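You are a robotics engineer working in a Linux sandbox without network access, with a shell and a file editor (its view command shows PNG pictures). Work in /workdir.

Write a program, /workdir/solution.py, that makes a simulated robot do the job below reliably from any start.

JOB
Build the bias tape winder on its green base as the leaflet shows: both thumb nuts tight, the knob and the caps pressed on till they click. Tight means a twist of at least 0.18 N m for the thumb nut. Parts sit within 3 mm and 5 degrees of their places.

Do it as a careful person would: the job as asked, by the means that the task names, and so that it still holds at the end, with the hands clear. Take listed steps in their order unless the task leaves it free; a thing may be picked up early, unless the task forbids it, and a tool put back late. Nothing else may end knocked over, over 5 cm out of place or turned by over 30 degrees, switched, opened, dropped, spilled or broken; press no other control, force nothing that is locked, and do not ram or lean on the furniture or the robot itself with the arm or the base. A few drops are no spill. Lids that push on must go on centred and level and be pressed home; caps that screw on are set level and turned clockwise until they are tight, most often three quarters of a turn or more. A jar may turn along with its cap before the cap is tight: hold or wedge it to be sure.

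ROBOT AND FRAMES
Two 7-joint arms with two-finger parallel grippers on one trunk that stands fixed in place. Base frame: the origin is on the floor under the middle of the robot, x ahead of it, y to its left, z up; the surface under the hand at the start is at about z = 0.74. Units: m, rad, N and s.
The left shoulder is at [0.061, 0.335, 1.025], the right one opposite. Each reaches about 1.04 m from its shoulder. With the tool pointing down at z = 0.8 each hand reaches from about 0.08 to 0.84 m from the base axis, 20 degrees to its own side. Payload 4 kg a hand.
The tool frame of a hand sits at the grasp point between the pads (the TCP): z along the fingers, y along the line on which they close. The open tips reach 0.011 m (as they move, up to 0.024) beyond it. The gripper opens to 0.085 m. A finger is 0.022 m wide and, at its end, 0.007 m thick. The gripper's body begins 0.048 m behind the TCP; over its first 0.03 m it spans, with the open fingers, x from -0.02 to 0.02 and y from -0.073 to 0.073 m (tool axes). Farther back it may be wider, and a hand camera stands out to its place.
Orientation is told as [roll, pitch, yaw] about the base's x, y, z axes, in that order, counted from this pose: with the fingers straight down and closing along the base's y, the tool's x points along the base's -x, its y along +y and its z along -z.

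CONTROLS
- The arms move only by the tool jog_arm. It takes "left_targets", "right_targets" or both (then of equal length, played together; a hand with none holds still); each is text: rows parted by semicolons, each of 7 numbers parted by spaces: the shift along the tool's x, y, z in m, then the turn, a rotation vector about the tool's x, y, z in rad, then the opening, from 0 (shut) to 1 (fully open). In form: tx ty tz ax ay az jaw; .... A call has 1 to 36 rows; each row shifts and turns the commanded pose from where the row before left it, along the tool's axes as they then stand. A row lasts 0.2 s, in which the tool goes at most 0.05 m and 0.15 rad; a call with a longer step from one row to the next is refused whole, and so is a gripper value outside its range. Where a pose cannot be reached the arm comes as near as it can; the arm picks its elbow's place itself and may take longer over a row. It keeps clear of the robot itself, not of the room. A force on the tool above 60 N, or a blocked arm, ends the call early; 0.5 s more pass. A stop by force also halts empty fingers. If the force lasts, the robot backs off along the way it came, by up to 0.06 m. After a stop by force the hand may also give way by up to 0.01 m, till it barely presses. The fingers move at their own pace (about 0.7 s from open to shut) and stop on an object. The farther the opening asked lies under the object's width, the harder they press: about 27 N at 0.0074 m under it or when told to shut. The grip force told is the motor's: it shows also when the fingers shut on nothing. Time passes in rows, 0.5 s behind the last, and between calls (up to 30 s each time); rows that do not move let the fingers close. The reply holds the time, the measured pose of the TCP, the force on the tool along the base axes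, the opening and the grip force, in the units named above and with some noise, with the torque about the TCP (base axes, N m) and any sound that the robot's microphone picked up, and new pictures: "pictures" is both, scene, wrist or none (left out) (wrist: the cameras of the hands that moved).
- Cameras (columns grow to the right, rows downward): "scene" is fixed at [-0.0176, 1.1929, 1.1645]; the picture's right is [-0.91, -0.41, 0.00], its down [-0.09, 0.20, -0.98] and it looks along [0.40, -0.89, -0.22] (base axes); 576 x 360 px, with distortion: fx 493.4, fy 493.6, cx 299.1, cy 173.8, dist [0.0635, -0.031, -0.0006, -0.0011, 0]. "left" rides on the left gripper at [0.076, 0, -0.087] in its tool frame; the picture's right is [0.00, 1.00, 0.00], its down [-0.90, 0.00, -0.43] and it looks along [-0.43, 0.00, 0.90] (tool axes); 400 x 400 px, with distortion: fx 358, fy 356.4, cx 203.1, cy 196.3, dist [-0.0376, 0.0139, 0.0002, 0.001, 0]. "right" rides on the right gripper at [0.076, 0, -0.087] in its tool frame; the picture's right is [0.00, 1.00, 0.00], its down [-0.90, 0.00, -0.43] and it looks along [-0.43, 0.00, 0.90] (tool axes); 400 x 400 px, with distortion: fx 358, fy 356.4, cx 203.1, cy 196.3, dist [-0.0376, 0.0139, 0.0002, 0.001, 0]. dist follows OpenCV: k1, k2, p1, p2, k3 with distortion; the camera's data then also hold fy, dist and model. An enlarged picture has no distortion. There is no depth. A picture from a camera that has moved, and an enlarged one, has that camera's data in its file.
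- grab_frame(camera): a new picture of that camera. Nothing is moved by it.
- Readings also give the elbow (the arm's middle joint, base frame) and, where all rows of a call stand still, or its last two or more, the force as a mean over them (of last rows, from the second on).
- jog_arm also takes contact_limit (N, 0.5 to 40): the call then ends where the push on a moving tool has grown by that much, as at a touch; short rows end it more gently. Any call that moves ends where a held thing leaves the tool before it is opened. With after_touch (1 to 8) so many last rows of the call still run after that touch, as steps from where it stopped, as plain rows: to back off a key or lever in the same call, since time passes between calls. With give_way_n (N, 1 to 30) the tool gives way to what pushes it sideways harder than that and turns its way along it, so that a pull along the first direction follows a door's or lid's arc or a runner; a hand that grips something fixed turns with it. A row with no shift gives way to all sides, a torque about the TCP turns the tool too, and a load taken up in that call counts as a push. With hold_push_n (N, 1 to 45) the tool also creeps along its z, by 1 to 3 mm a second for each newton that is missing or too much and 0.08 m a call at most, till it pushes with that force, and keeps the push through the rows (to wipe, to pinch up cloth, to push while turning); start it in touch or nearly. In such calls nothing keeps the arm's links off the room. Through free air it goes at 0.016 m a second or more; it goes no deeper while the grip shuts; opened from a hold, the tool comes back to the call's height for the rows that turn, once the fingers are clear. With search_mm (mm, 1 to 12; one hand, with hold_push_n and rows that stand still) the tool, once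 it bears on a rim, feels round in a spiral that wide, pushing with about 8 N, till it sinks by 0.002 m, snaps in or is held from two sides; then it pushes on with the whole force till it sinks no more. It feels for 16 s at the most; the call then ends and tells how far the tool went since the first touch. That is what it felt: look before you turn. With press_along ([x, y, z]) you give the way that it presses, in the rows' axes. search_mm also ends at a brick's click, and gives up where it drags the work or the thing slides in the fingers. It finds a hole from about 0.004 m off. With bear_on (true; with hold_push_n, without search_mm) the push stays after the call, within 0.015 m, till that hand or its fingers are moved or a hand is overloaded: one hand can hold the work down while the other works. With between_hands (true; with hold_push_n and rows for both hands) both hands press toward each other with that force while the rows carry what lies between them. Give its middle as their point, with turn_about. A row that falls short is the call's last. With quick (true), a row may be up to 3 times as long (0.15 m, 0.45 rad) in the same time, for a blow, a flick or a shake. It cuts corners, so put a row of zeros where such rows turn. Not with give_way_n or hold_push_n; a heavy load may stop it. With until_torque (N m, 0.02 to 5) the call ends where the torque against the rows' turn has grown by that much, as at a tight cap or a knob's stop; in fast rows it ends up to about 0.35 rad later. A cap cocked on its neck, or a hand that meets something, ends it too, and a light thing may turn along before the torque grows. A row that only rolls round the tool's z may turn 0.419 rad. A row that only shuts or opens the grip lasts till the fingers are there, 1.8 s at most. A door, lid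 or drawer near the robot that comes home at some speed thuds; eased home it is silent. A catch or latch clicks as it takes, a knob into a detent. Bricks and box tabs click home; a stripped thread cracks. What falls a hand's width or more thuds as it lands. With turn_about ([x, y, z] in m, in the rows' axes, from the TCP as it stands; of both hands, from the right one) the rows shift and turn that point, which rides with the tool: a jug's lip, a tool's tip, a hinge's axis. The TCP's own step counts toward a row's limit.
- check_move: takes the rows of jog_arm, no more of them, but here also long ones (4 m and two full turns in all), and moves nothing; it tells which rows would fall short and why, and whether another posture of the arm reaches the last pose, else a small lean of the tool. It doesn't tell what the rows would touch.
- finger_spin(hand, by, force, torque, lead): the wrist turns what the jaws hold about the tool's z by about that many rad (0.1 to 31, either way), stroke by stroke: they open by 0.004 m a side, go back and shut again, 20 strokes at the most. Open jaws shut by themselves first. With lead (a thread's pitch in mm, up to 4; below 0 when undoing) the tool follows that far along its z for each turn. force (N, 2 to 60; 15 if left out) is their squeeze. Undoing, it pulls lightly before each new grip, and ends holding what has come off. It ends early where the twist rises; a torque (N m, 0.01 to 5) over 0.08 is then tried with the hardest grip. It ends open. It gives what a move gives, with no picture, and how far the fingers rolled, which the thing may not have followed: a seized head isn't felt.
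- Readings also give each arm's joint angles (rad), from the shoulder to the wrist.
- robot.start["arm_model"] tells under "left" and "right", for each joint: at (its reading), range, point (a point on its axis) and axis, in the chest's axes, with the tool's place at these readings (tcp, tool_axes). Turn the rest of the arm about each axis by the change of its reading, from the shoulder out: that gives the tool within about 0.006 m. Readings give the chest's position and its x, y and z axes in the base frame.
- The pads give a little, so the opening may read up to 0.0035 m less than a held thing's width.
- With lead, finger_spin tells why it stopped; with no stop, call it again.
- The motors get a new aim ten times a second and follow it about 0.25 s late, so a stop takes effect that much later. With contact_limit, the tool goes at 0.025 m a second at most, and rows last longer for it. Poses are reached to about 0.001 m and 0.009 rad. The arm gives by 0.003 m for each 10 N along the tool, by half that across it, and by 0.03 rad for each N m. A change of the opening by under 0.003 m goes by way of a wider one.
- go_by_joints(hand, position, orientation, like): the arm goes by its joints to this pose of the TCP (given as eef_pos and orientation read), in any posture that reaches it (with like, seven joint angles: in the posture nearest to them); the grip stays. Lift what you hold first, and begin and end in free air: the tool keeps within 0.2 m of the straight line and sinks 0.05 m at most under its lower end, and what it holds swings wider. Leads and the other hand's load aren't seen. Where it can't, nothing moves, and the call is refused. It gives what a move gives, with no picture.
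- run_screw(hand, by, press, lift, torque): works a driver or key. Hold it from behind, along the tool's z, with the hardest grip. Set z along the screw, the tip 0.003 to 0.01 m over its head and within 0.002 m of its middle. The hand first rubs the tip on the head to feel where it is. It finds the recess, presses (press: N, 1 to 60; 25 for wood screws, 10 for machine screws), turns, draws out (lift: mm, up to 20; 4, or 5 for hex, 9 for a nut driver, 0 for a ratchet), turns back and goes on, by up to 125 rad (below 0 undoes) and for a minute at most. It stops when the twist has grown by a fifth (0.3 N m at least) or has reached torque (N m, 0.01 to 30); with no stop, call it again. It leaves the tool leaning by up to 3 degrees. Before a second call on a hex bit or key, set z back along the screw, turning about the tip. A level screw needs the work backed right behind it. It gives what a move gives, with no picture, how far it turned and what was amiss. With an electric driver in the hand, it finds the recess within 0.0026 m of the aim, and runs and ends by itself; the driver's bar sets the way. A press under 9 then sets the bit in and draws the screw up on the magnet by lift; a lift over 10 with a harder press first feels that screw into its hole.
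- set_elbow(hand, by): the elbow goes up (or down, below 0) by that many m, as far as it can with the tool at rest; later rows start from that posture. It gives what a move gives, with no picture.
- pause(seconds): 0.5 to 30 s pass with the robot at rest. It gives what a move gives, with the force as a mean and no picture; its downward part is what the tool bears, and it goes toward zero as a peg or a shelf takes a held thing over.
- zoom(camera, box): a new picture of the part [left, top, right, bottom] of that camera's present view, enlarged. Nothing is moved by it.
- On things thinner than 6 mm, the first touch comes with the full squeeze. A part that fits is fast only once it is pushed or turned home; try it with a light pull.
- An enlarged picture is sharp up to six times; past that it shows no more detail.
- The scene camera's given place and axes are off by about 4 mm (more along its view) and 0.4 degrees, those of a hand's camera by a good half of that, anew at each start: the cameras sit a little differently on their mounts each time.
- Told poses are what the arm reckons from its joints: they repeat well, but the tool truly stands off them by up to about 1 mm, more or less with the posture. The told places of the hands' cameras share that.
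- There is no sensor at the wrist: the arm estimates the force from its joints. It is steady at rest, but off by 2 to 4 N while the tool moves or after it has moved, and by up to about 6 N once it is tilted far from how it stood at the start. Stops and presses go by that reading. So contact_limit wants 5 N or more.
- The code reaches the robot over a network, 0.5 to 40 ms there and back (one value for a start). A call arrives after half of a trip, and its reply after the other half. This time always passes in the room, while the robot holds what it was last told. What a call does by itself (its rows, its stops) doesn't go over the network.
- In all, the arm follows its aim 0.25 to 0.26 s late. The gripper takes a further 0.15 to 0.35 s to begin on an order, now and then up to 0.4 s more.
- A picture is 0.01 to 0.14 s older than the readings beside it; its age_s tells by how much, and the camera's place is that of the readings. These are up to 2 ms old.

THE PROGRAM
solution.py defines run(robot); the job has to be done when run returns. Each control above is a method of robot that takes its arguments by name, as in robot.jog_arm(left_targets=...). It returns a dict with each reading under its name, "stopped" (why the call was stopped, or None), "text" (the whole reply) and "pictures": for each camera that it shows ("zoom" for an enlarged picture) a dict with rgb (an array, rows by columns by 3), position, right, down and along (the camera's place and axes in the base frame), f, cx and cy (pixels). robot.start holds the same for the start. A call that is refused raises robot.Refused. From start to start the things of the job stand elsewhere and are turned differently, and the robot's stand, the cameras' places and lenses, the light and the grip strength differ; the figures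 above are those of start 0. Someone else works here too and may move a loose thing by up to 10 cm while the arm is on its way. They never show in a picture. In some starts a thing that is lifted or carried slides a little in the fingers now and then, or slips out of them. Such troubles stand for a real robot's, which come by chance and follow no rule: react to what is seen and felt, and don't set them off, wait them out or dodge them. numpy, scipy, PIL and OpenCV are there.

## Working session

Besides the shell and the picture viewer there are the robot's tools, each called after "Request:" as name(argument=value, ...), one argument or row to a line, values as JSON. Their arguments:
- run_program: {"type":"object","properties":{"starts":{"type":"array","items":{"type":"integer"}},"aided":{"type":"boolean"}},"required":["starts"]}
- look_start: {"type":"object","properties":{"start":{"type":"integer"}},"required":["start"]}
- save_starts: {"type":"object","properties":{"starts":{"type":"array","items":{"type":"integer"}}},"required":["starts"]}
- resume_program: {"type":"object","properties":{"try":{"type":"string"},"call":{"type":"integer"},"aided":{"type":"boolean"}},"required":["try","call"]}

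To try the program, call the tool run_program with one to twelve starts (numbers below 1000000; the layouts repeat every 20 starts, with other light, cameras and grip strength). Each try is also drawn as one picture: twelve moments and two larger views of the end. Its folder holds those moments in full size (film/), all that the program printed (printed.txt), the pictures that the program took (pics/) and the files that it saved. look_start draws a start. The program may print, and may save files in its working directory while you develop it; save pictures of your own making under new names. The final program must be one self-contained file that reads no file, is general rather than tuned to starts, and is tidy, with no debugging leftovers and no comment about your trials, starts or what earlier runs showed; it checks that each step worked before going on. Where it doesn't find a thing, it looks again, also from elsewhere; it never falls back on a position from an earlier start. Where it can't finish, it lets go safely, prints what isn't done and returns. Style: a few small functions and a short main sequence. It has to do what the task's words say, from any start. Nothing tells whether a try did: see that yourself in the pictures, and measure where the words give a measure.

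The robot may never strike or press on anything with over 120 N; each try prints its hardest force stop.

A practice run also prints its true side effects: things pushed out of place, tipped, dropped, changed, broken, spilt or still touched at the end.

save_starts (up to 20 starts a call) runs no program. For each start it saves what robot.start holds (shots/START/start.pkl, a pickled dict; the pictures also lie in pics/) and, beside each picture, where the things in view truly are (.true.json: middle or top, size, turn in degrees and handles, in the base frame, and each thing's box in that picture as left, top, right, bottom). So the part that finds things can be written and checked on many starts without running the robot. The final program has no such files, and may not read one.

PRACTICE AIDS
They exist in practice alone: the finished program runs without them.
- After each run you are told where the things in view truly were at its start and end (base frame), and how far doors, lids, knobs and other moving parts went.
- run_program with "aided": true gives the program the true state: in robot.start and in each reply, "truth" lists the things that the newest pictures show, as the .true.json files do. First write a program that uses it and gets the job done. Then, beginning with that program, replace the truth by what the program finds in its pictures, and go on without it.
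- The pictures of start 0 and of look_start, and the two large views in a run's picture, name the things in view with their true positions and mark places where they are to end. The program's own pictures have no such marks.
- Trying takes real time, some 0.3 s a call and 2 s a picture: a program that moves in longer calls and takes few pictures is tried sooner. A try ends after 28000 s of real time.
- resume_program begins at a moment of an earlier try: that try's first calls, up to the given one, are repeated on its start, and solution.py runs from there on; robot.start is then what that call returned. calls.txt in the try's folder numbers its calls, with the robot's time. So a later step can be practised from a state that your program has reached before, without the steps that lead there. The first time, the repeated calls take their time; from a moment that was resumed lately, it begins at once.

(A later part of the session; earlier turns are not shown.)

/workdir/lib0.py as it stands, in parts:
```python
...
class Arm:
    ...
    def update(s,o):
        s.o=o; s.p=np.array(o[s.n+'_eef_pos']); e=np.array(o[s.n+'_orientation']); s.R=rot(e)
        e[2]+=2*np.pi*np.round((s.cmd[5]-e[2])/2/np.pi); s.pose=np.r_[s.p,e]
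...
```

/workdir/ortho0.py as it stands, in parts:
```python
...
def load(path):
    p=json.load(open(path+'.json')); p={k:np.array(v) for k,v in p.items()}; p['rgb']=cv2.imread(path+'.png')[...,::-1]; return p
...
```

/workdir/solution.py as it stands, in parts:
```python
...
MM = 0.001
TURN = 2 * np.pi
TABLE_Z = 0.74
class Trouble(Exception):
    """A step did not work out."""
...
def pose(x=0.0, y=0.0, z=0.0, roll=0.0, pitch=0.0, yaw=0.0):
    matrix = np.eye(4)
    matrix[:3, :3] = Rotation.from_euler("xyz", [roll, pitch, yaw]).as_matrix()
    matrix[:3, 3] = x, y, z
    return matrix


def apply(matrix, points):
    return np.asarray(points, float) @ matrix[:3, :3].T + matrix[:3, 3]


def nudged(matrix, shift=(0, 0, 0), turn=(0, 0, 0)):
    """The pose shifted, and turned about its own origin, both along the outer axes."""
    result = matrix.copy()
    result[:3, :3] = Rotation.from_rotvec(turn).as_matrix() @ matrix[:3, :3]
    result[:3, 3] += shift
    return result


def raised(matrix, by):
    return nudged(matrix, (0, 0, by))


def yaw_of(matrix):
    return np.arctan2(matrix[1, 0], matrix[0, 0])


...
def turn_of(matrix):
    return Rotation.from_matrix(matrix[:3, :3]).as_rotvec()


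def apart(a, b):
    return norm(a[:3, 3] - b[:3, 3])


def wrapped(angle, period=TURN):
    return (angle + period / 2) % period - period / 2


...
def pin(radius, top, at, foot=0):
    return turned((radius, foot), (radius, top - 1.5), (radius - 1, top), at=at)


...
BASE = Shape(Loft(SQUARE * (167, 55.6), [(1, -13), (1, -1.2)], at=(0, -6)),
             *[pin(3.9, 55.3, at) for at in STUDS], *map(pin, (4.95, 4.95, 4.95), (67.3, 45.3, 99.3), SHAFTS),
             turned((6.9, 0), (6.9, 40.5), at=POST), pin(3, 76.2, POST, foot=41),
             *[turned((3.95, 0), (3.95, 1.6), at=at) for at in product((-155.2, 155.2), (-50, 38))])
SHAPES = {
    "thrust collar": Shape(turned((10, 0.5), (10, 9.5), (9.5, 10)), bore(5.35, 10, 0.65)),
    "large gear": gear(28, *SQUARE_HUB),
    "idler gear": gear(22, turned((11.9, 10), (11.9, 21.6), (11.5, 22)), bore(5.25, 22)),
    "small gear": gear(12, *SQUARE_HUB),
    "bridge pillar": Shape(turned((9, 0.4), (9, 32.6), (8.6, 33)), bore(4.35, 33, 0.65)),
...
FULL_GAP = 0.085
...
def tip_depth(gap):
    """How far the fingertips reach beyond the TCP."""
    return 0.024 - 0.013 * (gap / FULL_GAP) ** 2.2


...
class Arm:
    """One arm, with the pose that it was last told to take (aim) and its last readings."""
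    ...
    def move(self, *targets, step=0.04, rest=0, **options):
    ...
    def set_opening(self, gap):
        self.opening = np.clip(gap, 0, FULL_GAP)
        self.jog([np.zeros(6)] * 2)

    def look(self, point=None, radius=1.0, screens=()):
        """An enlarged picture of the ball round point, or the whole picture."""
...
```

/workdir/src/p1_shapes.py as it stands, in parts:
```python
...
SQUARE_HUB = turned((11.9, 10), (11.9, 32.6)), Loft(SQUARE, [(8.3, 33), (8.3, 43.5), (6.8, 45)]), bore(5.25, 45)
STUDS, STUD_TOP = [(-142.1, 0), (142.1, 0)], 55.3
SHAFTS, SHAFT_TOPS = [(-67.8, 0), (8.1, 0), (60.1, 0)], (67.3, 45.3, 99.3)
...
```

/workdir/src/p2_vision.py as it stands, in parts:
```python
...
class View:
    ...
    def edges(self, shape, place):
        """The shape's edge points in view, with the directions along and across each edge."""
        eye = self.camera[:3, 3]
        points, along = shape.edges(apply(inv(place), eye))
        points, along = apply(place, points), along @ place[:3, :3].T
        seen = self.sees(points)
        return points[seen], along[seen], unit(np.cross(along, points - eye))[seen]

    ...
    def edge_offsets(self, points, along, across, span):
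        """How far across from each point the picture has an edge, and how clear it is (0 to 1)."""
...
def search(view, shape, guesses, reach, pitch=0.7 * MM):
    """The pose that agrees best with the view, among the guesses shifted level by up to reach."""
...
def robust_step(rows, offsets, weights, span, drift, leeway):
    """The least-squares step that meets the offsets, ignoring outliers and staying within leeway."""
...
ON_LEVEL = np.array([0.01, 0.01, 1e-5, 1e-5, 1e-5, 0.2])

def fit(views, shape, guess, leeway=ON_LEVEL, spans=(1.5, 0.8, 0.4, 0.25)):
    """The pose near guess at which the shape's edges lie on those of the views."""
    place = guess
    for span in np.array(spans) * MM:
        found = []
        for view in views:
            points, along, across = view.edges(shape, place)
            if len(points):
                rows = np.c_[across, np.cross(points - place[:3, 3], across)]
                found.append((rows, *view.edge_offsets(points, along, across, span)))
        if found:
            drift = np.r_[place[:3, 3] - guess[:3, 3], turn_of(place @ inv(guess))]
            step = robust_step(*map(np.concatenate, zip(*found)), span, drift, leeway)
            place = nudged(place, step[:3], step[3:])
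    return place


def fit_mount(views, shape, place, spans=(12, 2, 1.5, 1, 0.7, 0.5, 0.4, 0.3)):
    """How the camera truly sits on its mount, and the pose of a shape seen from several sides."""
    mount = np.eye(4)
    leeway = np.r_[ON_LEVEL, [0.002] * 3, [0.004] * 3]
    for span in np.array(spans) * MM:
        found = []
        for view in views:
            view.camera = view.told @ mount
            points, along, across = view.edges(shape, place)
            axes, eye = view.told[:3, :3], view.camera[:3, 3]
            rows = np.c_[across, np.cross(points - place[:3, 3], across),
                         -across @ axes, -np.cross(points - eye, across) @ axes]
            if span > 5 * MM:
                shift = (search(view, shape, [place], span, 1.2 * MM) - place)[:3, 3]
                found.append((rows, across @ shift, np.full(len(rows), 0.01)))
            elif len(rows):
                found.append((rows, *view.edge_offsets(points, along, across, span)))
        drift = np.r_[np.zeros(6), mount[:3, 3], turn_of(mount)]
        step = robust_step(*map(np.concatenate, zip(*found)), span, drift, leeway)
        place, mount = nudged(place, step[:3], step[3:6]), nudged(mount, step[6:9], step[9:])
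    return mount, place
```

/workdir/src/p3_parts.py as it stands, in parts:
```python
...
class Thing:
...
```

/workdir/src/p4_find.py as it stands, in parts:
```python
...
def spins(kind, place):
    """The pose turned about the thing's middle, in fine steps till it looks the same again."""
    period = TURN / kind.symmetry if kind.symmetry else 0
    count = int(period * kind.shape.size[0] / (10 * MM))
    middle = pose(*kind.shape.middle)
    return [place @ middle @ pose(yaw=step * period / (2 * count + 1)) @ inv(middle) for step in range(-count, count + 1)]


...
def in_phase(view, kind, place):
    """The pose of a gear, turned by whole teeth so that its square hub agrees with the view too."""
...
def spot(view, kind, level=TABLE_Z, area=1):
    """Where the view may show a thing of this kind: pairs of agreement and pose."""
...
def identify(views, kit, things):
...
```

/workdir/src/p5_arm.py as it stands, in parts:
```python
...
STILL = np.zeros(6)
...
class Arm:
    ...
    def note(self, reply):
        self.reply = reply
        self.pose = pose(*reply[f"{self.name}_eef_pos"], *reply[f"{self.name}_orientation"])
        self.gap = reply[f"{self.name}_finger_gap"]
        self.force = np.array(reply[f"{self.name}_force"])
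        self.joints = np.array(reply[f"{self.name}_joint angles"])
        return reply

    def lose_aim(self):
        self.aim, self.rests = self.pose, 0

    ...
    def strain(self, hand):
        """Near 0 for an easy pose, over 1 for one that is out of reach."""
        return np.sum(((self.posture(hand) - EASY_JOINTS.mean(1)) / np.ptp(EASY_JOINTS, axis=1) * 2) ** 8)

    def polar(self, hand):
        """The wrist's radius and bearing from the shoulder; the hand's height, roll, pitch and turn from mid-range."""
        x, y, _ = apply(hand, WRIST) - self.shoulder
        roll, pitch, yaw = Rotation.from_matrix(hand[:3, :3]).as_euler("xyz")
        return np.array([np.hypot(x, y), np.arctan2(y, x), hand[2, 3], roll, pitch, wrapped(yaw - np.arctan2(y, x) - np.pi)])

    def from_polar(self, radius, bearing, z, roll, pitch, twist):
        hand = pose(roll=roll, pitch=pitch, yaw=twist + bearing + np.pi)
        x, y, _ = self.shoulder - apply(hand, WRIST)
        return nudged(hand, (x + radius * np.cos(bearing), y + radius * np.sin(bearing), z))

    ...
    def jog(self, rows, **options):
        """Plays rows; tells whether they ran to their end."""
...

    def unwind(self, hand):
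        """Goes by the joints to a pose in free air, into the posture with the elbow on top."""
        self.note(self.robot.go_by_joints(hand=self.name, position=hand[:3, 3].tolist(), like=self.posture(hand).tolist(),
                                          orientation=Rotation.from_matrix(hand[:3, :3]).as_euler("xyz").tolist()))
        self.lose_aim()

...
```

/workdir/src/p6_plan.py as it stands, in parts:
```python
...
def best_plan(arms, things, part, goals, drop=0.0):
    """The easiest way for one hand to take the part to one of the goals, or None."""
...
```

```bash
cd /workdir && cat > src/p7_task.py <<'E'
# ---------------------------------------------------------------- looking round

BASE_Z = TABLE_Z + 0.014
OVERVIEW = [(-0.07, 0.08), (-0.07, 0.33), (0.16, 0.33), (0.14, 0.08)]  # from the base, each arm to its own side


class Bench:
    """The arms and the things on the table, the base first."""

    def __init__(self, robot):
        self.arms = [Arm(robot, "left"), Arm(robot, "right")]
        self.things = []
        for arm in self.arms:
            arm.unwind(arm.park)

    @property
    def kit(self):
        return self.things[0].place

    def loose(self, kind):
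        return [thing for thing in self.things if thing.kind is kind and not thing.seat]

    def mounted(self, kind):
        return next(thing for thing in self.things if thing.kind is kind and thing.seat)

    def screens(self, part):
        """The things that may stand in front of the part in a picture."""
        return [(thing.kind.shape, thing.place) for thing in self.things if thing is not part and thing.kind is not LEAFLET
                and norm(thing.middle - part.middle) < thing.kind.shape.radius + part.kind.shape.radius + 0.03]

    def travel(self, arm, hand):
        """Takes a hand to a pose, with the other one out of the way."""
        for other in self.arms:
            if other is not arm and apart(other.pose, other.park) > 0.02:
                other.travel(other.park)
        arm.travel(hand)


def overview(bench, arm, x, y):
    """A picture of the table round a point, from high up."""
    hands = {lean: pose(x, y, TABLE_Z, yaw=arm.side * np.pi / 2) @ pose(roll=lean) @ pose(z=0.25, pitch=0.25)
             for lean in np.arange(-0.3, 0.31, 0.05)}
    arm.opening = FULL_GAP
    bench.travel(arm, hands[min(hands, key=lambda lean: arm.strain(hands[lean]) + 3 * abs(lean))])
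    return arm.look()


def find_base(bench):
    for x, y in product((0.48, 0.62, 0.36), (0.05, -0.2, 0.25)):
        view = overview(bench, bench.arms[y < 0], x, y)
        agreement, place = max(spot(view, BASE, BASE_Z), key=lambda pair: pair[0], default=(0, None))
        if agreement > 0.35:
            bench.things.append(Thing(BASE, place))
            return
    raise Trouble("the base is not to be seen")


def survey(bench):
    """Looks over the table with both cameras, checks their mounts against the base and finds the parts."""
    x, y, z = bench.kit[:3, 3]
    views = []
    for arm in bench.arms:
        high, low = [overview(bench, arm, x + dx, y + dy * arm.side) for dx, dy in OVERVIEW], []
        for yaw in (0, np.pi):
            bench.travel(arm, pose(x, y, z + 0.16, yaw=yaw + 0.25 * arm.side))
            low.append(arm.look())
        arm.mount, arm.kit = fit_mount([high[0], high[-1], *low], BASE.shape, bench.kit)
        for view in high + low:
            view.camera = view.told @ arm.mount
        if min(view.agreement(BASE.shape, arm.kit)[0] for view in low) < 0.3:
            raise Trouble(f"the pictures of the {arm.name} camera do not agree on the base")
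        bench.things[0].place = arm.kit
        views += high
    identify(views, bench.kit, bench.things)


def look_again(bench, kind, near):
    """Looks for the missing parts, first near a point and then all over the table, till one of this kind shows."""
    x, y, _ = bench.kit[:3, 3]
    grid = [(x + dx, y + dy) for dx in (-0.11, 0.04, 0.19) for dy in (-0.38, -0.22, -0.05, 0.05, 0.22, 0.38)]
    for point in sorted(grid, key=lambda point: norm(near[:2] - point)):
        identify([overview(bench, bench.arms[int(point[1] < y)], *point)], bench.kit, bench.things)
        if bench.loose(kind):
            return
    raise Trouble(f"no {kind.name} is to be seen")


def inspect(bench, arm, part, reach, leeway=ON_LEVEL):
    """Takes a close picture and brings the part's pose up to date; tells how well the picture agrees."""
    kind = part.kind
    view = arm.look(part.middle, kind.shape.radius + reach, bench.screens(part))
    guesses = spins(kind, part.place) if kind.symmetry > 1 else [part.place]
    part.place = in_phase(view, kind, fit([view], kind.shape, search(view, kind.shape, guesses, reach), leeway))
    return view.agreement(kind.shape, part.place)[0]


# ---------------------------------------------------------------- handling parts

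TOUCH = 8   # N
IN_HAND = np.array([0.001, 0.0005, 0.004, 0.002, 0.1, 0.1])


def goal_of(bench, seat):
    """The seat's pose in the base's axes, in step with the part that drives it."""
    yaw = seat.yaw
    if seat.driver:
        driver = bench.mounted(seat.driver)
        yaw += seat.ratio * wrapped(yaw_of(inv(bench.kit) @ driver.place) - driver.seat.yaw, TURN / driver.kind.symmetry)
    return pose(*np.r_[seat.at, seat.foot] * MM, yaw=yaw) @ pose(seat.offset * MM)


def drop_of(seat):
    """How far the part has to slide down its pin by itself, because the palm would meet the pin."""
    return max(0, (seat.gates[0] + 4 - seat.foot - seat.kind.tip) * MM - tip_depth(seat.kind.width * MM) - PALM)


def pick(bench, plan):
    """Takes the part and tells its pose in the hand."""
    arm, part, width = plan.arm, plan.part, plan.part.kind.width * MM
    arm.opening = width + FINGER_ROOM
    bench.travel(arm, raised(part.place @ plan.grip, 0.055))
    expected = part.place
    if inspect(bench, arm, part, 8 * MM) < 0.33:
        bench.things.remove(part)
        raise Trouble(f"the {part.kind.name} is not where it was")
    if apart(part.place, expected) > 5 * MM or abs(yaw_of(inv(expected) @ part.place)) > 0.12:
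        raise Trouble(f"the {part.kind.name} lies otherwise than it seemed")
    if not arm.move(raised(part.place @ plan.grip, 0.05), part.place @ plan.grip, step=0.005, rest=1, contact_limit=TOUCH):
        raise Trouble(f"the fingers met something at the {part.kind.name}")
    arm.set_opening(width - (10 if part.kind.sturdy else 2) * MM)
    if abs(arm.gap - width) > 4 * MM:
        raise Trouble(f"the fingers missed the {part.kind.name}")
    held = inv(arm.pose) @ part.place
    held[1, 3] = 0
    return held


def check_hold(arm, kind, held):
    """The pose of the part in the hand, as a picture shows it."""
    view = arm.look(apply(arm.pose @ held, kind.shape.middle), kind.shape.radius + 8 * MM)
    place = fit([view], kind.shape, arm.pose @ held, IN_HAND, (3, 2, 1.5, 1, 0.7, 0.4, 0.25), arm.pose)
    if view.agreement(kind.shape, place)[0] < 0.3:
        raise Trouble(f"the {kind.name} does not show in the fingers")
    return inv(arm.pose) @ place


def hand_for(arm, kind, goal, held):
    """The pose of the hand that puts the held part at the goal."""
    if not kind.symmetry:
        goal = goal @ pose(yaw=yaw_of(inv(goal) @ arm.aim @ held))
    return goal @ inv(held)


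def lower(bench, plan, seat, held):
    """Brings the part over its pins and down; tells how far above its seat it has stopped."""
    arm, goal = plan.arm, plan.arm.kit @ plan.goal
    hand = goal @ plan.grip
    bench.travel(arm, raised(hand, (seat.gates[0] + 14 - seat.foot) * MM))
    for gate in seat.gates:
        arm.move(raised(hand, (gate + 14 - seat.foot) * MM), step=0.004, rest=2, contact_limit=TOUCH)
        held = check_hold(arm, seat.kind, held)
        hand = hand_for(arm, seat.kind, goal, held)
        arm.move(raised(hand, (gate + 5 - seat.foot) * MM), step=0.004, rest=2, contact_limit=TOUCH)
    arm.move(raised(hand, drop_of(seat) - 0.5 * MM), step=0.002, contact_limit=TOUCH)
    plan.part.place = arm.pose @ held
    return (plan.part.place - goal)[2, 3] - drop_of(seat)


def let_go(arm, rise):
    arm.set_opening(arm.gap + FINGER_ROOM)
    arm.move(raised(arm.aim, rise), step=0.015, rest=2)


ON_PIN = np.array([0.0005, 0.0005, 0.003, 0.002, 0.002, 0.2])


def mount(bench, seat):
    goal = goal_of(bench, seat)
    for attempt in range(4):
        try:
            if not bench.loose(seat.kind):
                look_again(bench, seat.kind, bench.kit[:3, 3])
            plans = [best_plan(bench.arms, bench.things, part, [goal], drop_of(seat)) for part in bench.loose(seat.kind)]
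            plan = min(filter(None, plans), key=lambda plan: plan.cost)
            held = pick(bench, plan)
            break
        except Trouble as trouble:
            print(trouble)
    arm, part = plan.arm, plan.part
    short = lower(bench, plan, seat, held)
    log('short', short * 1e3)
    experiment(bench, arm, part, seat, short)
    let_go(arm, 0.04)
    part.place, part.seat = arm.kit @ plan.goal, seat
    inspect(bench, arm, part, 2 * MM, ON_PIN)
    log('mounted', seat.kind.name, six(inv(arm.kit) @ part.place))


E
python - <<'E'
s=open('src/p2_vision.py').read()
a=s.index('def fit(views'); b=s.index('def fit_mount')
s=s[:a]+'''def fit(views, shape, guess, leeway=ON_LEVEL, spans=(1.5, 0.8, 0.4, 0.25), frame=np.eye(4)):
    """The pose at which the shape's edges lie on those of the views, within a leeway along the frame's axes."""
    place, axes = guess, frame[:3, :3]
    for span in np.array(spans) * MM:
        found = []
        for view in views:
            points, along, across = view.edges(shape, place)
            if len(points):
                rows = np.c_[across @ axes, np.cross(points - place[:3, 3], across) @ axes]
                found.append((rows, *view.edge_offsets(points, along, across, span)))
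        if found:
            drift = np.r_[(place - guess)[:3, 3] @ axes, turn_of(place @ inv(guess)) @ axes]
            step = robust_step(*map(np.concatenate, zip(*found)), span, drift, leeway)
            place = nudged(place, axes @ step[:3], axes @ step[3:])
    return place


'''+s[b:]
open('src/p2_vision.py','w').write(s)
E
cat > hooks.py <<'E'

# ---- development hooks
import pickle, time, traceback, os
np.set_printoptions(precision=2,suppress=True,linewidth=170)
LOG=[]; TAG=['']; TR=open('trace.txt','w'); CALLS=[0]; CLOCK=[0]; TRUTH=[None]
def six(T): return np.r_[T[:3,3]*1e3,Rotation.from_matrix(T[:3,:3]).as_euler('xyz',degrees=True)]
def log(*a): print('%4d %6.1f'%(CALLS[0],CLOCK[0]),*[('%.2f'%x if isinstance(x,(float,np.floating)) else x) for x in a],file=TR,flush=True)
class Spy:
    def __init__(s,r): s.r=r; s.start=r.start; s.Refused=r.Refused
    def __getattr__(s,n):
        f=getattr(s.r,n)
        def g(**k):
            CALLS[0]+=1
            try: o=f(**k)
            except s.Refused as e: log('  REFUSED',n,e); raise
            CLOCK[0]=o.get('clock',CLOCK[0])
            if 'truth' in o: TRUTH[0]=o['truth']
            ex=[l for l in o['text'].split('\n') if not l.startswith(('left_','right_','clock','chest','left joints','right joints','stops so','truth'))]
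            if n not in('zoom','grab_frame','check_move') and (ex or o['stopped']):
                h=k.get('hand') or ('left' if 'left_targets' in k else 'right')
                log('  >',n,{a:b for a,b in k.items() if not a.endswith('targets') and a not in('like','position','orientation')},'z %.1f'%(o[h+'_eef_pos'][2]*1e3),'F',o[h+'_force'],'T',o[h+'_torque'],'gap',o[h+'_finger_gap'],' | '.join(ex)[:600])
            return o
        return g
_look=Arm.look
def look_(self,*a,**k):
    v=_look(self,*a,**k)
    LOG.append(dict(tag=TAG[0]+'/'+traceback.extract_stack()[-2].name,arm=self.name,pose=self.pose,gap=self.gap,mount=self.mount,told=v.told,f=v.f,c=v.centre,rgb=v.rgb,clock=CLOCK[0],call=CALLS[0],kit=self.kit,truth=TRUTH[0],fits=[]))
    v.index=len(LOG)-1
    return v
Arm.look=look_
_fit=fit
def fit(views,shape,guess,*a,**k):
    P=_fit(views,shape,guess,*a,**k); v=views[0]
    if traceback.extract_stack()[-2].name!='spot':
        n=[n for n,s in SHAPES.items() if s is shape][0]; ag=v.agreement(shape,P)[0]; l=LOG[v.index]; l['fits'].append((n,guess,P))
        log('  fit',v.index,l['tag'],l['arm'][0],'agr %.2f'%ag,'inhand',six(inv(l['pose'])@P)[:5],'d',np.r_[(P-guess)[:3,3]@l['pose'][:3,:3]*1e3,np.degrees(turn_of(P@inv(guess))@l['pose'][:3,:3])])
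    return P
def dump(): pickle.dump(LOG,open('log.pkl','wb'))
KINDS={k.name:k for k in (BASE,LEAFLET)+BIG_KINDS+SMALL_KINDS}
def save_state(b,i):
    st=dict(i=i,calls=CALLS[0],things=[(t.kind.name,t.place,SEATS.index(t.seat) if t.seat else None) for t in b.things],arms=[{k:v for k,v in vars(a).items() if k not in('robot','reply','lens')}|dict(lens={k:v for k,v in a.lens.items() if k!='rgb'}) for a in b.arms])
    pickle.dump(st,open(f'state_{i}.pkl','wb'))
def load_state(robot,f):
    st=pickle.load(open(f,'rb')); b=Bench.__new__(Bench); b.arms=[]
    for d in st['arms']:
        a=Arm.__new__(Arm); vars(a).update(d); a.robot=robot; b.arms.append(a)
    b.things=[Thing(KINDS[n],P,None if s is None else SEATS[s]) for n,P,s in st['things']]; CALLS[0]=st['calls']
    return b,st['i']
RESUME=None; UNTIL=99
def run(robot):
    robot=Spy(robot); t0=time.time()
    try:
        if RESUME: bench,first=load_state(robot,RESUME)
        else:
            bench=Bench(robot); find_base(bench); survey(bench); first=0
            log('found',len(bench.things),[six(a.kit)[[0,1,5]] for a in bench.arms])
        for i,seat in list(enumerate(SEATS))[first:UNTIL]:
            save_state(bench,i); TAG[0]=f'{i} {seat.kind.name}'; log('=====',i,seat.kind.name,'real %.0f'%(time.time()-t0))
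            mount(bench,seat)
        save_state(bench,i+1)
    except Exception: log(traceback.format_exc()); print(traceback.format_exc()[-600:])
    finally: dump()
E
cat > exp.py <<'E'
def experiment(bench, arm, part, seat, short): pass
UNTIL=9
E
cat > build.sh <<'E'
cat src/p*.py hooks.py exp.py > solution.py && python -c "
import ast;ast.parse(open('/workdir/solution.py').read())"
E
sh build.sh
```

```text
(no output)
```

Request:
run_program(
  starts=[0],
  aided=true,
)

```text
start 0: the program ran to its end; ended at 393 s after 179 calls; force stops 0; side effects: none; picture: runs/010_start0/film.png
truly, at the start (base frame, m): thrust collar middle [0.398, 0.368, 0.745], turned -70.0 degrees; thrust collar middle [0.737, 0.205, 0.745], turned -124.0 degrees; thrust collar middle [0.36, 0.06, 0.745], turned -48.0 degrees; large gear middle [0.463, 0.217, 0.762], turned 104.0 degrees; idler gear middle [0.637, 0.156, 0.751], turned 45.0 degrees; small gear middle [0.337, 0.358, 0.762], turned -146.0 degrees; bridge pillar middle [0.343, 0.264, 0.756], turned 44.0 degrees; bridge pillar middle [0.549, 0.171, 0.756], turned -128.0 degrees; bridge plate middle [0.613, -0.08, 0.744], turned 61.0 degrees; crank arm middle [0.353, -0.031, 0.756], turned 52.0 degrees; lower reel flange middle [0.663, -0.414, 0.748], turned -167.0 degrees; reel core middle [0.611, -0.294, 0.752], turned -103.0 degrees; upper reel flange middle [0.463, -0.312, 0.748], turned 12.0 degrees; guide roller middle [0.379, -0.307, 0.756], turned 17.0 degrees; thumb nut middle [0.322, 0.131, 0.748], turned -155.0 degrees; thumb nut middle [0.336, -0.149, 0.748], turned 147.0 degrees
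truly, at the end (base frame, m): thrust collar middle [0.467, -0.043, 0.759], turned -41.0 degrees; thrust collar middle [0.467, -0.096, 0.759], turned 24.0 degrees; thrust collar middle [0.467, 0.033, 0.759], turned -19.0 degrees; large gear middle [0.467, 0.033, 0.786], turned 90.0 degrees; idler gear middle [0.467, -0.043, 0.775], turned -56.0 degrees; small gear middle [0.467, -0.095, 0.786], turned 90.0 degrees; bridge pillar middle [0.467, -0.177, 0.77], turned -15.0 degrees; bridge pillar middle [0.467, 0.108, 0.77], turned 115.0 degrees; bridge plate middle [0.467, -0.034, 0.791], turned -90.0 degrees; crank arm middle [0.353, -0.031, 0.756], turned 52.0 degrees; lower reel flange middle [0.663, -0.414, 0.748], turned -167.0 degrees; reel core middle [0.611, -0.294, 0.752], turned -103.0 degrees; upper reel flange middle [0.463, -0.312, 0.748], turned 12.0 degrees; guide roller middle [0.379, -0.307, 0.756], turned 17.0 degrees; thumb nut middle [0.322, 0.131, 0.748], turned -155.0 degrees; thumb nut middle [0.336, -0.149, 0.748], turned 147.0 degrees
```

```bash
cd /workdir && cut -c1-230 runs/010_start0/trace.txt; sed -n '175,182p' runs/010_start0/calls.txt | cut -c1-150
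```

```text
  43   81.3 found 21 [array([466.57, -34.86, -90.08]), array([466.55, -34.69, -89.89])]
  43   81.3 ===== 0 thrust collar real 121
  46  113.2   fit 13 0 thrust collar/inspect r agr 0.76 inhand [ -0.05  -0.8  -80.5   -0.11  -0.03] d [ 0.1   0.13  0.    0.   -0.    0.71]
  52  123.1   fit 14 0 thrust collar/check_hold r agr 0.65 inhand [ -0.31   0.02 -26.01  -0.27   0.56] d [-0.19  0.02  0.09 -0.   -0.5   0.1 ]
  55  133.5 short -0.10
  58  136.1   fit 15 0 thrust collar/inspect r agr 0.71 inhand [ -0.13   0.38 -63.54  -0.11   0.38] d [ 0.15 -0.06  0.87  0.    0.   -0.67]
  58  136.1 mounted thrust collar [-68.43   0.55   0.87   0.    -0.   119.33]
  58  136.1 ===== 1 thrust collar real 163
  63  148.1   fit 16 1 thrust collar/inspect l agr 0.73 inhand [-12.55  -0.08 -81.75  -0.2  -11.63] d [-0.43  0.21  0.09  0.06 -0.    0.3 ]
  69  159.8   fit 17 1 thrust collar/check_hold l agr 0.64 inhand [ -1.77  -0.02 -26.66   0.23 -11.13] d [-0.02 -0.02  0.63  0.   -0.27 -0.09]
  71  167.4 short 0.29
  74  170.3   fit 18 1 thrust collar/inspect l agr 0.70 inhand [ -9.32   0.03 -65.03   0.51 -11.  ] d [ 0.3   0.06  1.15 -0.12 -0.   -0.64]
  74  170.3 mounted thrust collar [  8.18   0.66   1.19   0.    -0.   119.35]
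  74  170.3 ===== 2 thrust collar real 198
  77  176.3   fit 19 2 thrust collar/inspect l agr 0.83 inhand [-10.95   0.63 -81.47  11.28   3.1 ] d [ 0.43  0.36 -0.09 -0.2   0.   -0.98]
  83  191.1   fit 20 2 thrust collar/check_hold l agr 0.63 inhand [ -0.8    0.03 -26.53  10.98   2.83] d [-0.07  0.03  0.48  0.   -0.36 -0.09]
  86  201.5 short 0.50
  89  204.4   fit 21 2 thrust collar/inspect l agr 0.72 inhand [-14.26  -0.63 -93.92  11.05   3.05] d [ 0.33 -0.15  1.18 -0.21  0.   -1.05]
  89  204.4 mounted thrust collar [  60.8     0.17    1.22    0.     -0.   -136.07]
  89  204.4 ===== 3 large gear real 239
  92  210.4   fit 22 3 large gear/inspect l agr 0.60 inhand [   1.38   -1.02 -100.9    -0.09    0.15] d [ 0.27 -0.2  -0.   -0.   -0.    0.18]
  98  222.2   fit 23 3 large gear/check_hold l agr 0.58 inhand [  0.07   0.03 -45.42  -0.18   0.15] d [-0.36  0.03  0.78 -0.01  0.08 -0.1 ]
 100  231.0 short 0.78
 103  233.6   fit 24 3 large gear/inspect l agr 0.64 inhand [  0.4    0.86 -83.01   0.     0.02] d [-0.22 -0.32  0.89  0.02 -0.01 -0.05]
 103  233.6 mounted large gear [-67.77  -0.31  10.89   0.     0.02  89.95]
 103  233.6 ===== 4 idler gear real 288
 106  240.8   fit 25 4 idler gear/inspect l agr 0.66 inhand [  0.28   0.29 -90.8   -0.11   0.12] d [ 0.1  -0.14 -0.   -0.   -0.    0.05]
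 112  252.8   fit 26 4 idler gear/check_hold l agr 0.55 inhand [  0.59   0.05 -36.25  -0.17   0.03] d [0.25 0.05 0.25 0.   0.08 0.2 ]
 114  259.4 short 0.45
 117  262.3   fit 27 4 idler gear/inspect l agr 0.64 inhand [  0.38   0.43 -75.82  -0.12   0.01] d [-0.02 -0.03  0.88  0.   -0.01  0.72]
 117  262.3 mounted idler gear [ 8.13  0.03 10.88 -0.    0.01 -7.16]
 117  262.3 ===== 5 small gear real 331
 120  269.2   fit 28 5 small gear/inspect l agr 0.66 inhand [ -15.48   -0.88 -102.26   -5.94   -9.75] d [ 0.07  0.29 -0.01 -0.03  0.   -0.14]
 126  282.2   fit 29 5 small gear/check_hold l agr 0.57 inhand [ -5.3    0.08 -46.92  -5.96  -9.99] d [-0.13  0.08  0.42  0.01 -0.19 -0.64]
 129  294.7 short 1.89
 132  297.5   fit 30 5 small gear/inspect l agr 0.62 inhand [-13.63   0.94 -86.65  -6.08  -9.93] d [-0.05 -0.05  0.91  0.4   0.    1.82]
 132  297.5 mounted small gear [60.33 -0.08 10.88 -0.02  0.01  0.34]
 132  297.5 ===== 6 bridge pillar real 384
 135  305.9   fit 31 6 bridge pillar/inspect l agr 0.85 inhand [ -0.3   -0.56 -87.7    0.2   -0.3 ] d [ 0.31  0.03 -0.   -0.   -0.   -0.65]
 141  318.1   fit 32 6 bridge pillar/check_hold l agr 0.71 inhand [  0.95  -0.01 -33.56   0.08  -0.28] d [ 0.1  -0.01 -0.76 -0.    0.52 -0.15]
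 143  321.7   > jog_arm {'contact_limit': 8} z 841.8 F [-3.7, 1.6, 2.3] T [-0.16, -0.51, 0.18] gap 0.02 stopped in row 7 (left hand): the force on the tool changed by as much as was asked; the commanded pose now lies on the row's 
 143  321.7 short 54.24
 146  324.8   fit 33 6 bridge pillar/inspect l agr 0.70 inhand [   1.37    0.57 -127.13    0.38   -0.31] d [ 0.13  0.17  0.69 -0.01 -0.   -0.32]
 146  324.8 mounted bridge pillar [-142.93   -0.16    0.69    0.      0.    -15.32]
 146  324.8 ===== 7 bridge pillar real 423
 151  338.9   fit 34 7 bridge pillar/inspect r agr 0.88 inhand [ -0.52   1.18 -85.4   -0.2    0.11] d [ 0.06 -0.08  0.    0.01 -0.   -1.41]
 157  350.9   fit 35 7 bridge pillar/check_hold r agr 0.67 inhand [ -0.16  -0.   -31.77   0.05  -0.03] d [ 0.12 -0.   -0.37  0.    0.28 -0.19]
 159  359.3 short -0.37
 162  362.2   fit 36 7 bridge pillar/inspect r agr 0.73 inhand [  0.28   0.44 -70.2   -0.2    0.11] d [-0.09 -0.14 -0.3   0.01 -0.   -0.19]
 162  362.2 mounted bridge pillar [141.96   0.09  -0.3   -0.01  -0.01  29.81]
 162  362.2 ===== 8 bridge plate real 487
 165  367.3   fit 37 8 bridge plate/inspect r agr 0.87 inhand [ -0.94  -0.3  -77.6    0.11  -0.11] d [-0.95  0.03  0.    0.    0.    0.11]
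 171  380.3   fit 38 8 bridge plate/check_hold r agr 0.69 inhand [ -0.2   -0.05 -23.28   0.17   0.26] d [-0.11 -0.05  0.22 -0.   -0.38  0.02]
 174  384.8   fit 39 8 bridge plate/check_hold r agr 0.75 inhand [ -0.23  -0.08 -23.21   0.17  -0.05] d [-0.04 -0.02  0.07 -0.    0.31  0.  ]
 176  389.9 short -0.01
 179  392.8   fit 40 8 bridge plate/inspect r agr 0.79 inhand [ -0.2    0.04 -62.03   0.17  -0.11] d [-0.09  0.08  0.38 -0.   -0.01 -0.19]
 179  392.8 mounted bridge plate [ 0.09 -0.08 33.38  0.    0.01 -0.19]
175 386.6 s jog_arm
176 389.9 s jog_arm
177 391.3 s jog_arm
178 392.8 s jog_arm
179 392.9 s zoom
```

```bash
cd /workdir && cat > exp.py <<'E'
def experiment(bench, arm, part, seat, short):
    if seat.kind is NUT:
        goal=arm.kit@goal_of(bench,seat)
        arm.set_opening(arm.gap+FINGER_ROOM)
        part.place=raised(goal,short)
        for k in range(4):
            inspect(bench,arm,part,2*MM,ON_PIN*[1,1,1,20,20,1]); log('nut',six(inv(arm.kit)@part.place),[t for t in TRUTH[0] if 'nut' in str(t)] if isinstance(TRUTH[0],list) else str(TRUTH[0])[:100])
            arm.move(pose(*goal[:2,3],part.place[2,3]+0.006+tip_depth(0.0276),yaw=yaw_of(arm.aim)),step=0.004,rest=2)
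            o=arm.note(arm.robot.finger_spin(hand=arm.name,by=[6.3,31,31,31][k],lead=1.25,torque=0.25)); arm.lose_aim(); arm.opening=arm.gap
            log('joints',arm.joints)
            if 'twist' in o['text'] or 'tight' in o['text'] or o['stopped']: break
RESUME='/workdir/runs/010_start0/state_9.pkl'; UNTIL=10
E
sh build.sh
```

```text
(no output)
```

Request:
resume_program(
  try="010_start0",
  call=179,
  aided=true,
)

```text
start 0: the program ran to its end; ended at 617 s after 27 calls; force stops 0; side effects: none; picture: runs/011_start0/film.png
truly, at the start (base frame, m): thrust collar middle [0.398, 0.368, 0.745], turned -70.0 degrees; thrust collar middle [0.737, 0.205, 0.745], turned -124.0 degrees; thrust collar middle [0.36, 0.06, 0.745], turned -48.0 degrees; large gear middle [0.463, 0.217, 0.762], turned 104.0 degrees; idler gear middle [0.637, 0.156, 0.751], turned 45.0 degrees; small gear middle [0.337, 0.358, 0.762], turned -146.0 degrees; bridge pillar middle [0.343, 0.264, 0.756], turned 44.0 degrees; bridge pillar middle [0.549, 0.171, 0.756], turned -128.0 degrees; bridge plate middle [0.613, -0.08, 0.744], turned 61.0 degrees; crank arm middle [0.353, -0.031, 0.756], turned 52.0 degrees; lower reel flange middle [0.663, -0.414, 0.748], turned -167.0 degrees; reel core middle [0.611, -0.294, 0.752], turned -103.0 degrees; upper reel flange middle [0.463, -0.312, 0.748], turned 12.0 degrees; guide roller middle [0.379, -0.307, 0.756], turned 17.0 degrees; thumb nut middle [0.322, 0.131, 0.748], turned -155.0 degrees; thumb nut middle [0.336, -0.149, 0.748], turned 147.0 degrees
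truly, at the end (base frame, m): thrust collar middle [0.467, -0.043, 0.759], turned -41.0 degrees; thrust collar middle [0.467, -0.096, 0.759], turned 24.0 degrees; thrust collar middle [0.467, 0.033, 0.759], turned -19.0 degrees; large gear middle [0.467, 0.033, 0.786], turned 90.0 degrees; idler gear middle [0.467, -0.043, 0.775], turned -56.0 degrees; small gear middle [0.467, -0.095, 0.786], turned 90.0 degrees; bridge pillar middle [0.467, -0.177, 0.77], turned -15.0 degrees; bridge pillar middle [0.467, 0.108, 0.77], turned 115.0 degrees; bridge plate middle [0.467, -0.034, 0.791], turned -90.0 degrees; crank arm middle [0.353, -0.031, 0.756], turned 52.0 degrees; lower reel flange middle [0.663, -0.414, 0.748], turned -167.0 degrees; reel core middle [0.611, -0.294, 0.752], turned -103.0 degrees; upper reel flange middle [0.463, -0.312, 0.748], turned 12.0 degrees; guide roller middle [0.379, -0.307, 0.756], turned 17.0 degrees; thumb nut middle [0.467, 0.108, 0.803], turned 171.0 degrees; thumb nut middle [0.336, -0.149, 0.748], turned 147.0 degrees
```

```bash
cd /workdir && ls runs | tail -2 && cut -c1-620 runs/011_start0/trace.txt; tail -3 runs/011_start0/calls.txt
```

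```text
010_start0
011_start0
 179    0.0 ===== 9 thumb nut real 0
 182  400.6   fit 0 9 thumb nut/inspect r agr 0.66 inhand [ -0.68  -1.42 -82.2    0.06  -0.22] d [ 0.28 -0.06 -0.    0.   -0.    0.59]
 188  410.8   fit 1 9 thumb nut/check_hold r agr 0.63 inhand [  0.02  -0.01 -27.28  -0.1   -0.09] d [-0.2  -0.01  0.53  0.   -0.05  0.03]
 190  415.1   > jog_arm {'contact_limit': 8} z 830.4 F [-0.5, -0.2, 2.5] T [0.25, -0.09, 0.04] gap 0.03 stopped in row 10 (right hand): the force on the tool changed by as much as was asked; the commanded pose now lies on the row's line, as far along as the tool got
 190  415.1 short 8.13
 192  416.5   fit 2 9 thumb nut/inspect r agr 0.66 inhand [ -0.15  -0.94 -27.29   0.1   -0.13] d [-0.01 -0.08 -0.01  0.02  0.22  0.73]
 192  416.5 nut [-142.88    0.71   49.12    0.22   -0.02    0.73] [{'name': 'thumb nut', 'centre': [0.467, 0.108, 0.81], 'size': [0.028, 0.028, 0.016], 'yaw': -167.0, 'tilt': 0, 'foot_top_z': [0.802, 0.818]}, {'name': 'thumb nut', 'centre': [0.336, -0.149, 0.748], 'size': [0.028, 0.028, 0.016], 'yaw': 147.0, 'tilt': 0, 'foot_top_z': [0.74, 0.756]}]
 194  450.4   > finger_spin {'hand': 'right', 'by': 6.3, 'lead': 1.25, 'torque': 0.25} z 831.1 F [-0.8, -0.8, 1.4] T [0.0, -0.14, 0.02] gap 0.04 fingers rolled: 6.301 | strokes: 4
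 194  450.4 joints [ 0.83  0.88  0.03  1.2  -0.04  1.07 -0.81]
 195  450.4   fit 3 9 thumb nut/inspect r agr 0.62 inhand [ -1.33   0.06 -28.5    1.35  -0.36] d [ 0.03 -0.13 -0.52  0.31  0.63 -0.85]
 195  450.4 nut [-143.01    1.38   48.59    0.84   -0.35   -0.13] [{'name': 'thumb nut', 'centre': [0.467, 0.108, 0.809], 'size': [0.028, 0.028, 0.016], 'yaw': -166.0, 'tilt': 0, 'foot_top_z': [0.801, 0.817]}, {'name': 'thumb nut', 'centre': [0.336, -0.149, 0.748], 'size': [0.028, 0.028, 0.016], 'yaw': 147.0, 'tilt': 0, 'foot_top_z': [0.74, 0.756]}]
 197  514.4   > finger_spin {'hand': 'right', 'by': 31, 'lead': 1.25, 'torque': 0.25} z 829.2 F [-0.1, -0.8, 0.6] T [0.08, -0.07, -0.01] gap 0.04 fingers rolled: 15.01 | strokes: 6
 197  514.4 joints [ 1.11  0.93  0.61  1.23 -0.53  1.14 -2.94]
 198  514.4   fit 4 9 thumb nut/inspect r agr 0.64 inhand [ -0.03  -1.53 -30.57   0.53  -1.04] d [-0.1   0.13 -3.97 -0.17  0.62  0.1 ]
 198  514.4 nut [-142.36   -0.18   44.63    0.47   -0.87   -0.02] [{'name': 'thumb nut', 'centre': [0.467, 0.108, 0.806], 'size': [0.028, 0.028, 0.016], 'yaw': 54.0, 'tilt': 0, 'foot_top_z': [0.798, 0.814]}, {'name': 'thumb nut', 'centre': [0.336, -0.149, 0.748], 'size': [0.028, 0.028, 0.016], 'yaw': 147.0, 'tilt': 0, 'foot_top_z': [0.74, 0.756]}]
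 200  588.0   > finger_spin {'hand': 'right', 'by': 31, 'lead': 1.25, 'torque': 0.25} z 825.5 F [-1.4, -1.3, 2.2] T [0.09, -0.16, 0.0] gap 0.04 fingers rolled: 15.708 | strokes: 6
 200  588.0 joints [ 1.12  0.93  0.61  1.24 -0.54  1.12 -2.94]
 201  588.0   fit 5 9 thumb nut/inspect r agr 0.60 inhand [ -2.77  -0.34 -27.49  -1.09  -2.53] d [ 0.07  0.04 -0.63 -0.34  1.74  0.23]
 201  588.0 nut [-141.05   -1.55   43.99   -0.68   -2.21    0.25] [{'name': 'thumb nut', 'centre': [0.467, 0.108, 0.803], 'size': [0.028, 0.028, 0.016], 'yaw': -126.0, 'tilt': 0, 'foot_top_z': [0.795, 0.811]}, {'name': 'thumb nut', 'centre': [0.336, -0.149, 0.748], 'size': [0.028, 0.028, 0.016], 'yaw': 147.0, 'tilt': 0, 'foot_top_z': [0.74, 0.756]}]
 203  613.6   > finger_spin {'hand': 'right', 'by': 31, 'lead': 1.25, 'torque': 0.25} z 827.1 F [-0.1, -0.9, 0.9] T [0.07, 0.04, -0.08] gap 0.04 fingers rolled: 0.733 | strokes: 2 | stopped: the twist at the wrist rose to the torque asked for
 203  613.6 joints [ 0.76  0.89 -0.13  1.2   0.11  1.06 -0.27]
 206  616.5   fit 6 9 thumb nut/inspect r agr 0.71 inhand [ -0.5   -0.34 -71.47   0.18  -0.14] d [-0.06  0.06  0.33 -0.   -0.    0.27]
 206  616.5 mounted thumb nut [-142.79    0.09   41.33   -0.      0.     75.27]
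204 614.9 s jog_arm
205 616.5 s jog_arm
206 616.5 s zoom
```

```bash
cd /workdir && ls -l --time-style=full-iso runs/011_start0 runs/011_start0/pics | awk '{print $7,$9}' | head -40; ls -l --time-style=full-iso runs/010_start0 | awk '{print $7,$9}'
```

```text
 
 
00:00:00.000000000 calls.txt
14:51:23.910022278 film
00:00:00.000000000 film.png
14:50:50.084951662 log.pkl
14:50:49.735140604 pics
14:34:59.322066494 printed.txt
14:34:58.816550067 solution.py
14:50:50.084568270 state_10.pkl
14:44:05.641510249 state_9.pkl
14:50:50.078023797 trace.txt
 
 
 
00:00:00.000000000 214_zoom.json
00:00:00.000000000 214_zoom.png
00:00:00.000000000 217_zoom.json
00:00:00.000000000 217_zoom.png
00:00:00.000000000 224_zoom.json
00:00:00.000000000 224_zoom.png
00:00:00.000000000 228_zoom.json
00:00:00.000000000 228_zoom.png
00:00:00.000000000 232_zoom.json
00:00:00.000000000 232_zoom.png
00:00:00.000000000 236_zoom.json
00:00:00.000000000 236_zoom.png
00:00:00.000000000 240_zoom.json
00:00:00.000000000 240_zoom.png
00:00:00.000000000 245_zoom.json
00:00:00.000000000 245_zoom.png
 
00:00:00.000000000 calls.txt
14:33:51.098069558 film
00:00:00.000000000 film.png
14:33:21.262070898 log.pkl
14:33:20.927503205 pics
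14:24:16.634095357 printed.txt
14:24:16.112691487 solution.py
14:26:18.416439570 state_0.pkl
14:27:00.900339305 state_1.pkl
14:27:36.029436863 state_2.pkl
14:28:16.574084581 state_3.pkl
14:29:05.506075363 state_4.pkl
14:29:49.108311618 state_5.pkl
14:30:42.138078044 state_6.pkl
14:31:21.102442459 state_7.pkl
14:32:24.392357187 state_8.pkl
14:33:21.250683039 state_9.pkl
14:33:21.246070899 trace.txt
```

```bash
cd /workdir && python - <<'E'
s=open('src/p1_shapes.py').read()
s=s.replace("[(-142.1, 0), (142.1, 0)]","[(-142.6, 0), (142.2, 0)]")
open('src/p1_shapes.py','w').write(s)
s=open('src/p5_arm.py').read()
s=s.replace('''    def unwind(self''','''    def sink(self, z, force, step=0.002):
        """Goes straight down to the height z, or till it pushes with the force; tells whether it got there."""
        start, rests = self.aim, self.rests
        if self.move(raised(start, z - start[2, 3]), step=step, contact_limit=force):
            return True
        if norm((self.pose - start)[:2, 3]) < 0.003:
            self.aim, self.rests = raised(start, (self.pose - start)[2, 3]), min(rests, 2)
        return False

    def unwind(self''')
open('src/p5_arm.py','w').write(s)
s=open('src/p7_task.py').read()
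s=s.replace('''    arm.move(raised(hand, drop_of(seat) - 0.5 * MM), step=0.002, contact_limit=TOUCH)
''','''    before, end = np.inf, hand[2, 3] + drop_of(seat)
    while end + 1.5 * MM < arm.pose[2, 3] < before - 1.5 * MM:
        before = arm.pose[2, 3]
        arm.sink(end, 12)
''')
open('src/p7_task.py','w').write(s)
E
cat > exp.py <<'E'
def tr(n): return [(t['centre'],t['yaw'],t['tilt']) for t in TRUTH[0] if n in t['name']]
def experiment(bench, arm, part, seat, short):
    goal=arm.kit@goal_of(bench,seat)
    if seat.kind is NUT:
        arm.set_opening(0.036)
        part.place=raised(goal,short)
        h=pose(*goal[:2,3],part.place[2,3]+0.005+tip_depth(0.0276)); p=arm.polar(h); p[5]=2.4
        arm.move(arm.from_polar(*p),step=0.004,rest=2)
        for k in range(9):
            arm.opening=0.0236
            ok=arm.jog([STILL]) and arm.jog([np.array([0,0,0.4*0.00125/TURN,0,0,0.4])]*12,until_torque=0.15)
            log('stroke',six(inv(goal)@arm.pose),arm.joints,arm.force,arm.reply[arm.name+'_torque'],arm.gap,arm.reply[arm.name+'_finger_force'])
            if not ok: break
            arm.opening=0.036
            arm.jog([STILL]+[np.array([0,0,0,0,0,-0.4])]*12)
            log('back  ',six(inv(goal)@arm.pose),arm.joints,arm.force)
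        arm.set_opening(0.036); arm.lose_aim(); part.place=goal
        inspect(bench,arm,part,2*MM,ON_PIN); log('nut',six(inv(arm.kit)@part.place),tr('nut'))
        for tq in (0.2,0.3,0.45,0.7,1.0,1.5):
            o=arm.note(arm.robot.finger_spin(hand=arm.name,by=6,lead=1.25,torque=tq)); arm.lose_aim(); arm.opening=arm.gap
            arm.look(); log(tq,tr('nut'))
            if 'crack' in o['text']: break
    if seat.kind in (KNOB,CAP):
        for f in (15,22,30,38,45):
            arm.jog([STILL]*8,hold_push_n=f); arm.lose_aim(); log('push',f,six(inv(goal)@arm.pose),arm.force)
            if 'click' in arm.reply['text']: break
        arm.look(); log(tr('knob'),tr('cap'))
RESUME='/workdir/runs/010_start0/state_9.pkl'
del SEATS[10]
E
sh build.sh
```

```text
(no output)
```

Request:
resume_program(
  try="010_start0",
  call=179,
  aided=true,
)

```text
start 0: the program ran to its end; ended at 944 s after 186 calls; force stops 0; side effects: none; picture: runs/012_start0/film.png
truly, at the start (base frame, m): thrust collar middle [0.398, 0.368, 0.745], turned -70.0 degrees; thrust collar middle [0.737, 0.205, 0.745], turned -124.0 degrees; thrust collar middle [0.36, 0.06, 0.745], turned -48.0 degrees; large gear middle [0.463, 0.217, 0.762], turned 104.0 degrees; idler gear middle [0.637, 0.156, 0.751], turned 45.0 degrees; small gear middle [0.337, 0.358, 0.762], turned -146.0 degrees; bridge pillar middle [0.343, 0.264, 0.756], turned 44.0 degrees; bridge pillar middle [0.549, 0.171, 0.756], turned -128.0 degrees; bridge plate middle [0.613, -0.08, 0.744], turned 61.0 degrees; crank arm middle [0.353, -0.031, 0.756], turned 52.0 degrees; lower reel flange middle [0.663, -0.414, 0.748], turned -167.0 degrees; reel core middle [0.611, -0.294, 0.752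], turned -103.0 degrees; upper reel flange middle [0.463, -0.312, 0.748], turned 12.0 degrees; guide roller middle [0.379, -0.307, 0.756], turned 17.0 degrees; thumb nut middle [0.322, 0.131, 0.748], turned -155.0 degrees; thumb nut middle [0.336, -0.149, 0.748], turned 147.0 degrees
truly, at the end (base frame, m): large gear middle [0.467, 0.033, 0.786], turned 92.0 degrees; idler gear middle [0.467, -0.043, 0.775], turned -57.0 degrees; small gear middle [0.467, -0.095, 0.786], turned 91.0 degrees; bridge pillar middle [0.467, -0.177, 0.77], turned -15.0 degrees; bridge pillar middle [0.467, 0.108, 0.77], turned 116.0 degrees; bridge plate middle [0.467, -0.035, 0.791], turned -90.0 degrees; crank arm middle [0.468, 0.014, 0.813], turned -88.0 degrees; lower reel flange middle [0.467, -0.095, 0.805], turned -89.0 degrees; reel core middle [0.468, -0.094, 0.813], turned -38.0 degrees; upper reel flange middle [0.467, -0.095, 0.834], turned 56.0 degrees; guide roller middle [0.423, -0.142, 0.81], turned 46.0 degrees; thumb nut middle [0.467, 0.108, 0.803], turned 121.0 degrees; thumb nut middle [0.336, -0.149, 0.748], turned 147.0 degrees; crank knob middle [0.469, -0.013, 0.828], turned -164.0 degrees; axle cap middle [0.467, 0.033, 0.82], turned -106.0 degrees; axle cap middle [0.467, -0.095, 0.852], turned 80.0 degrees
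```

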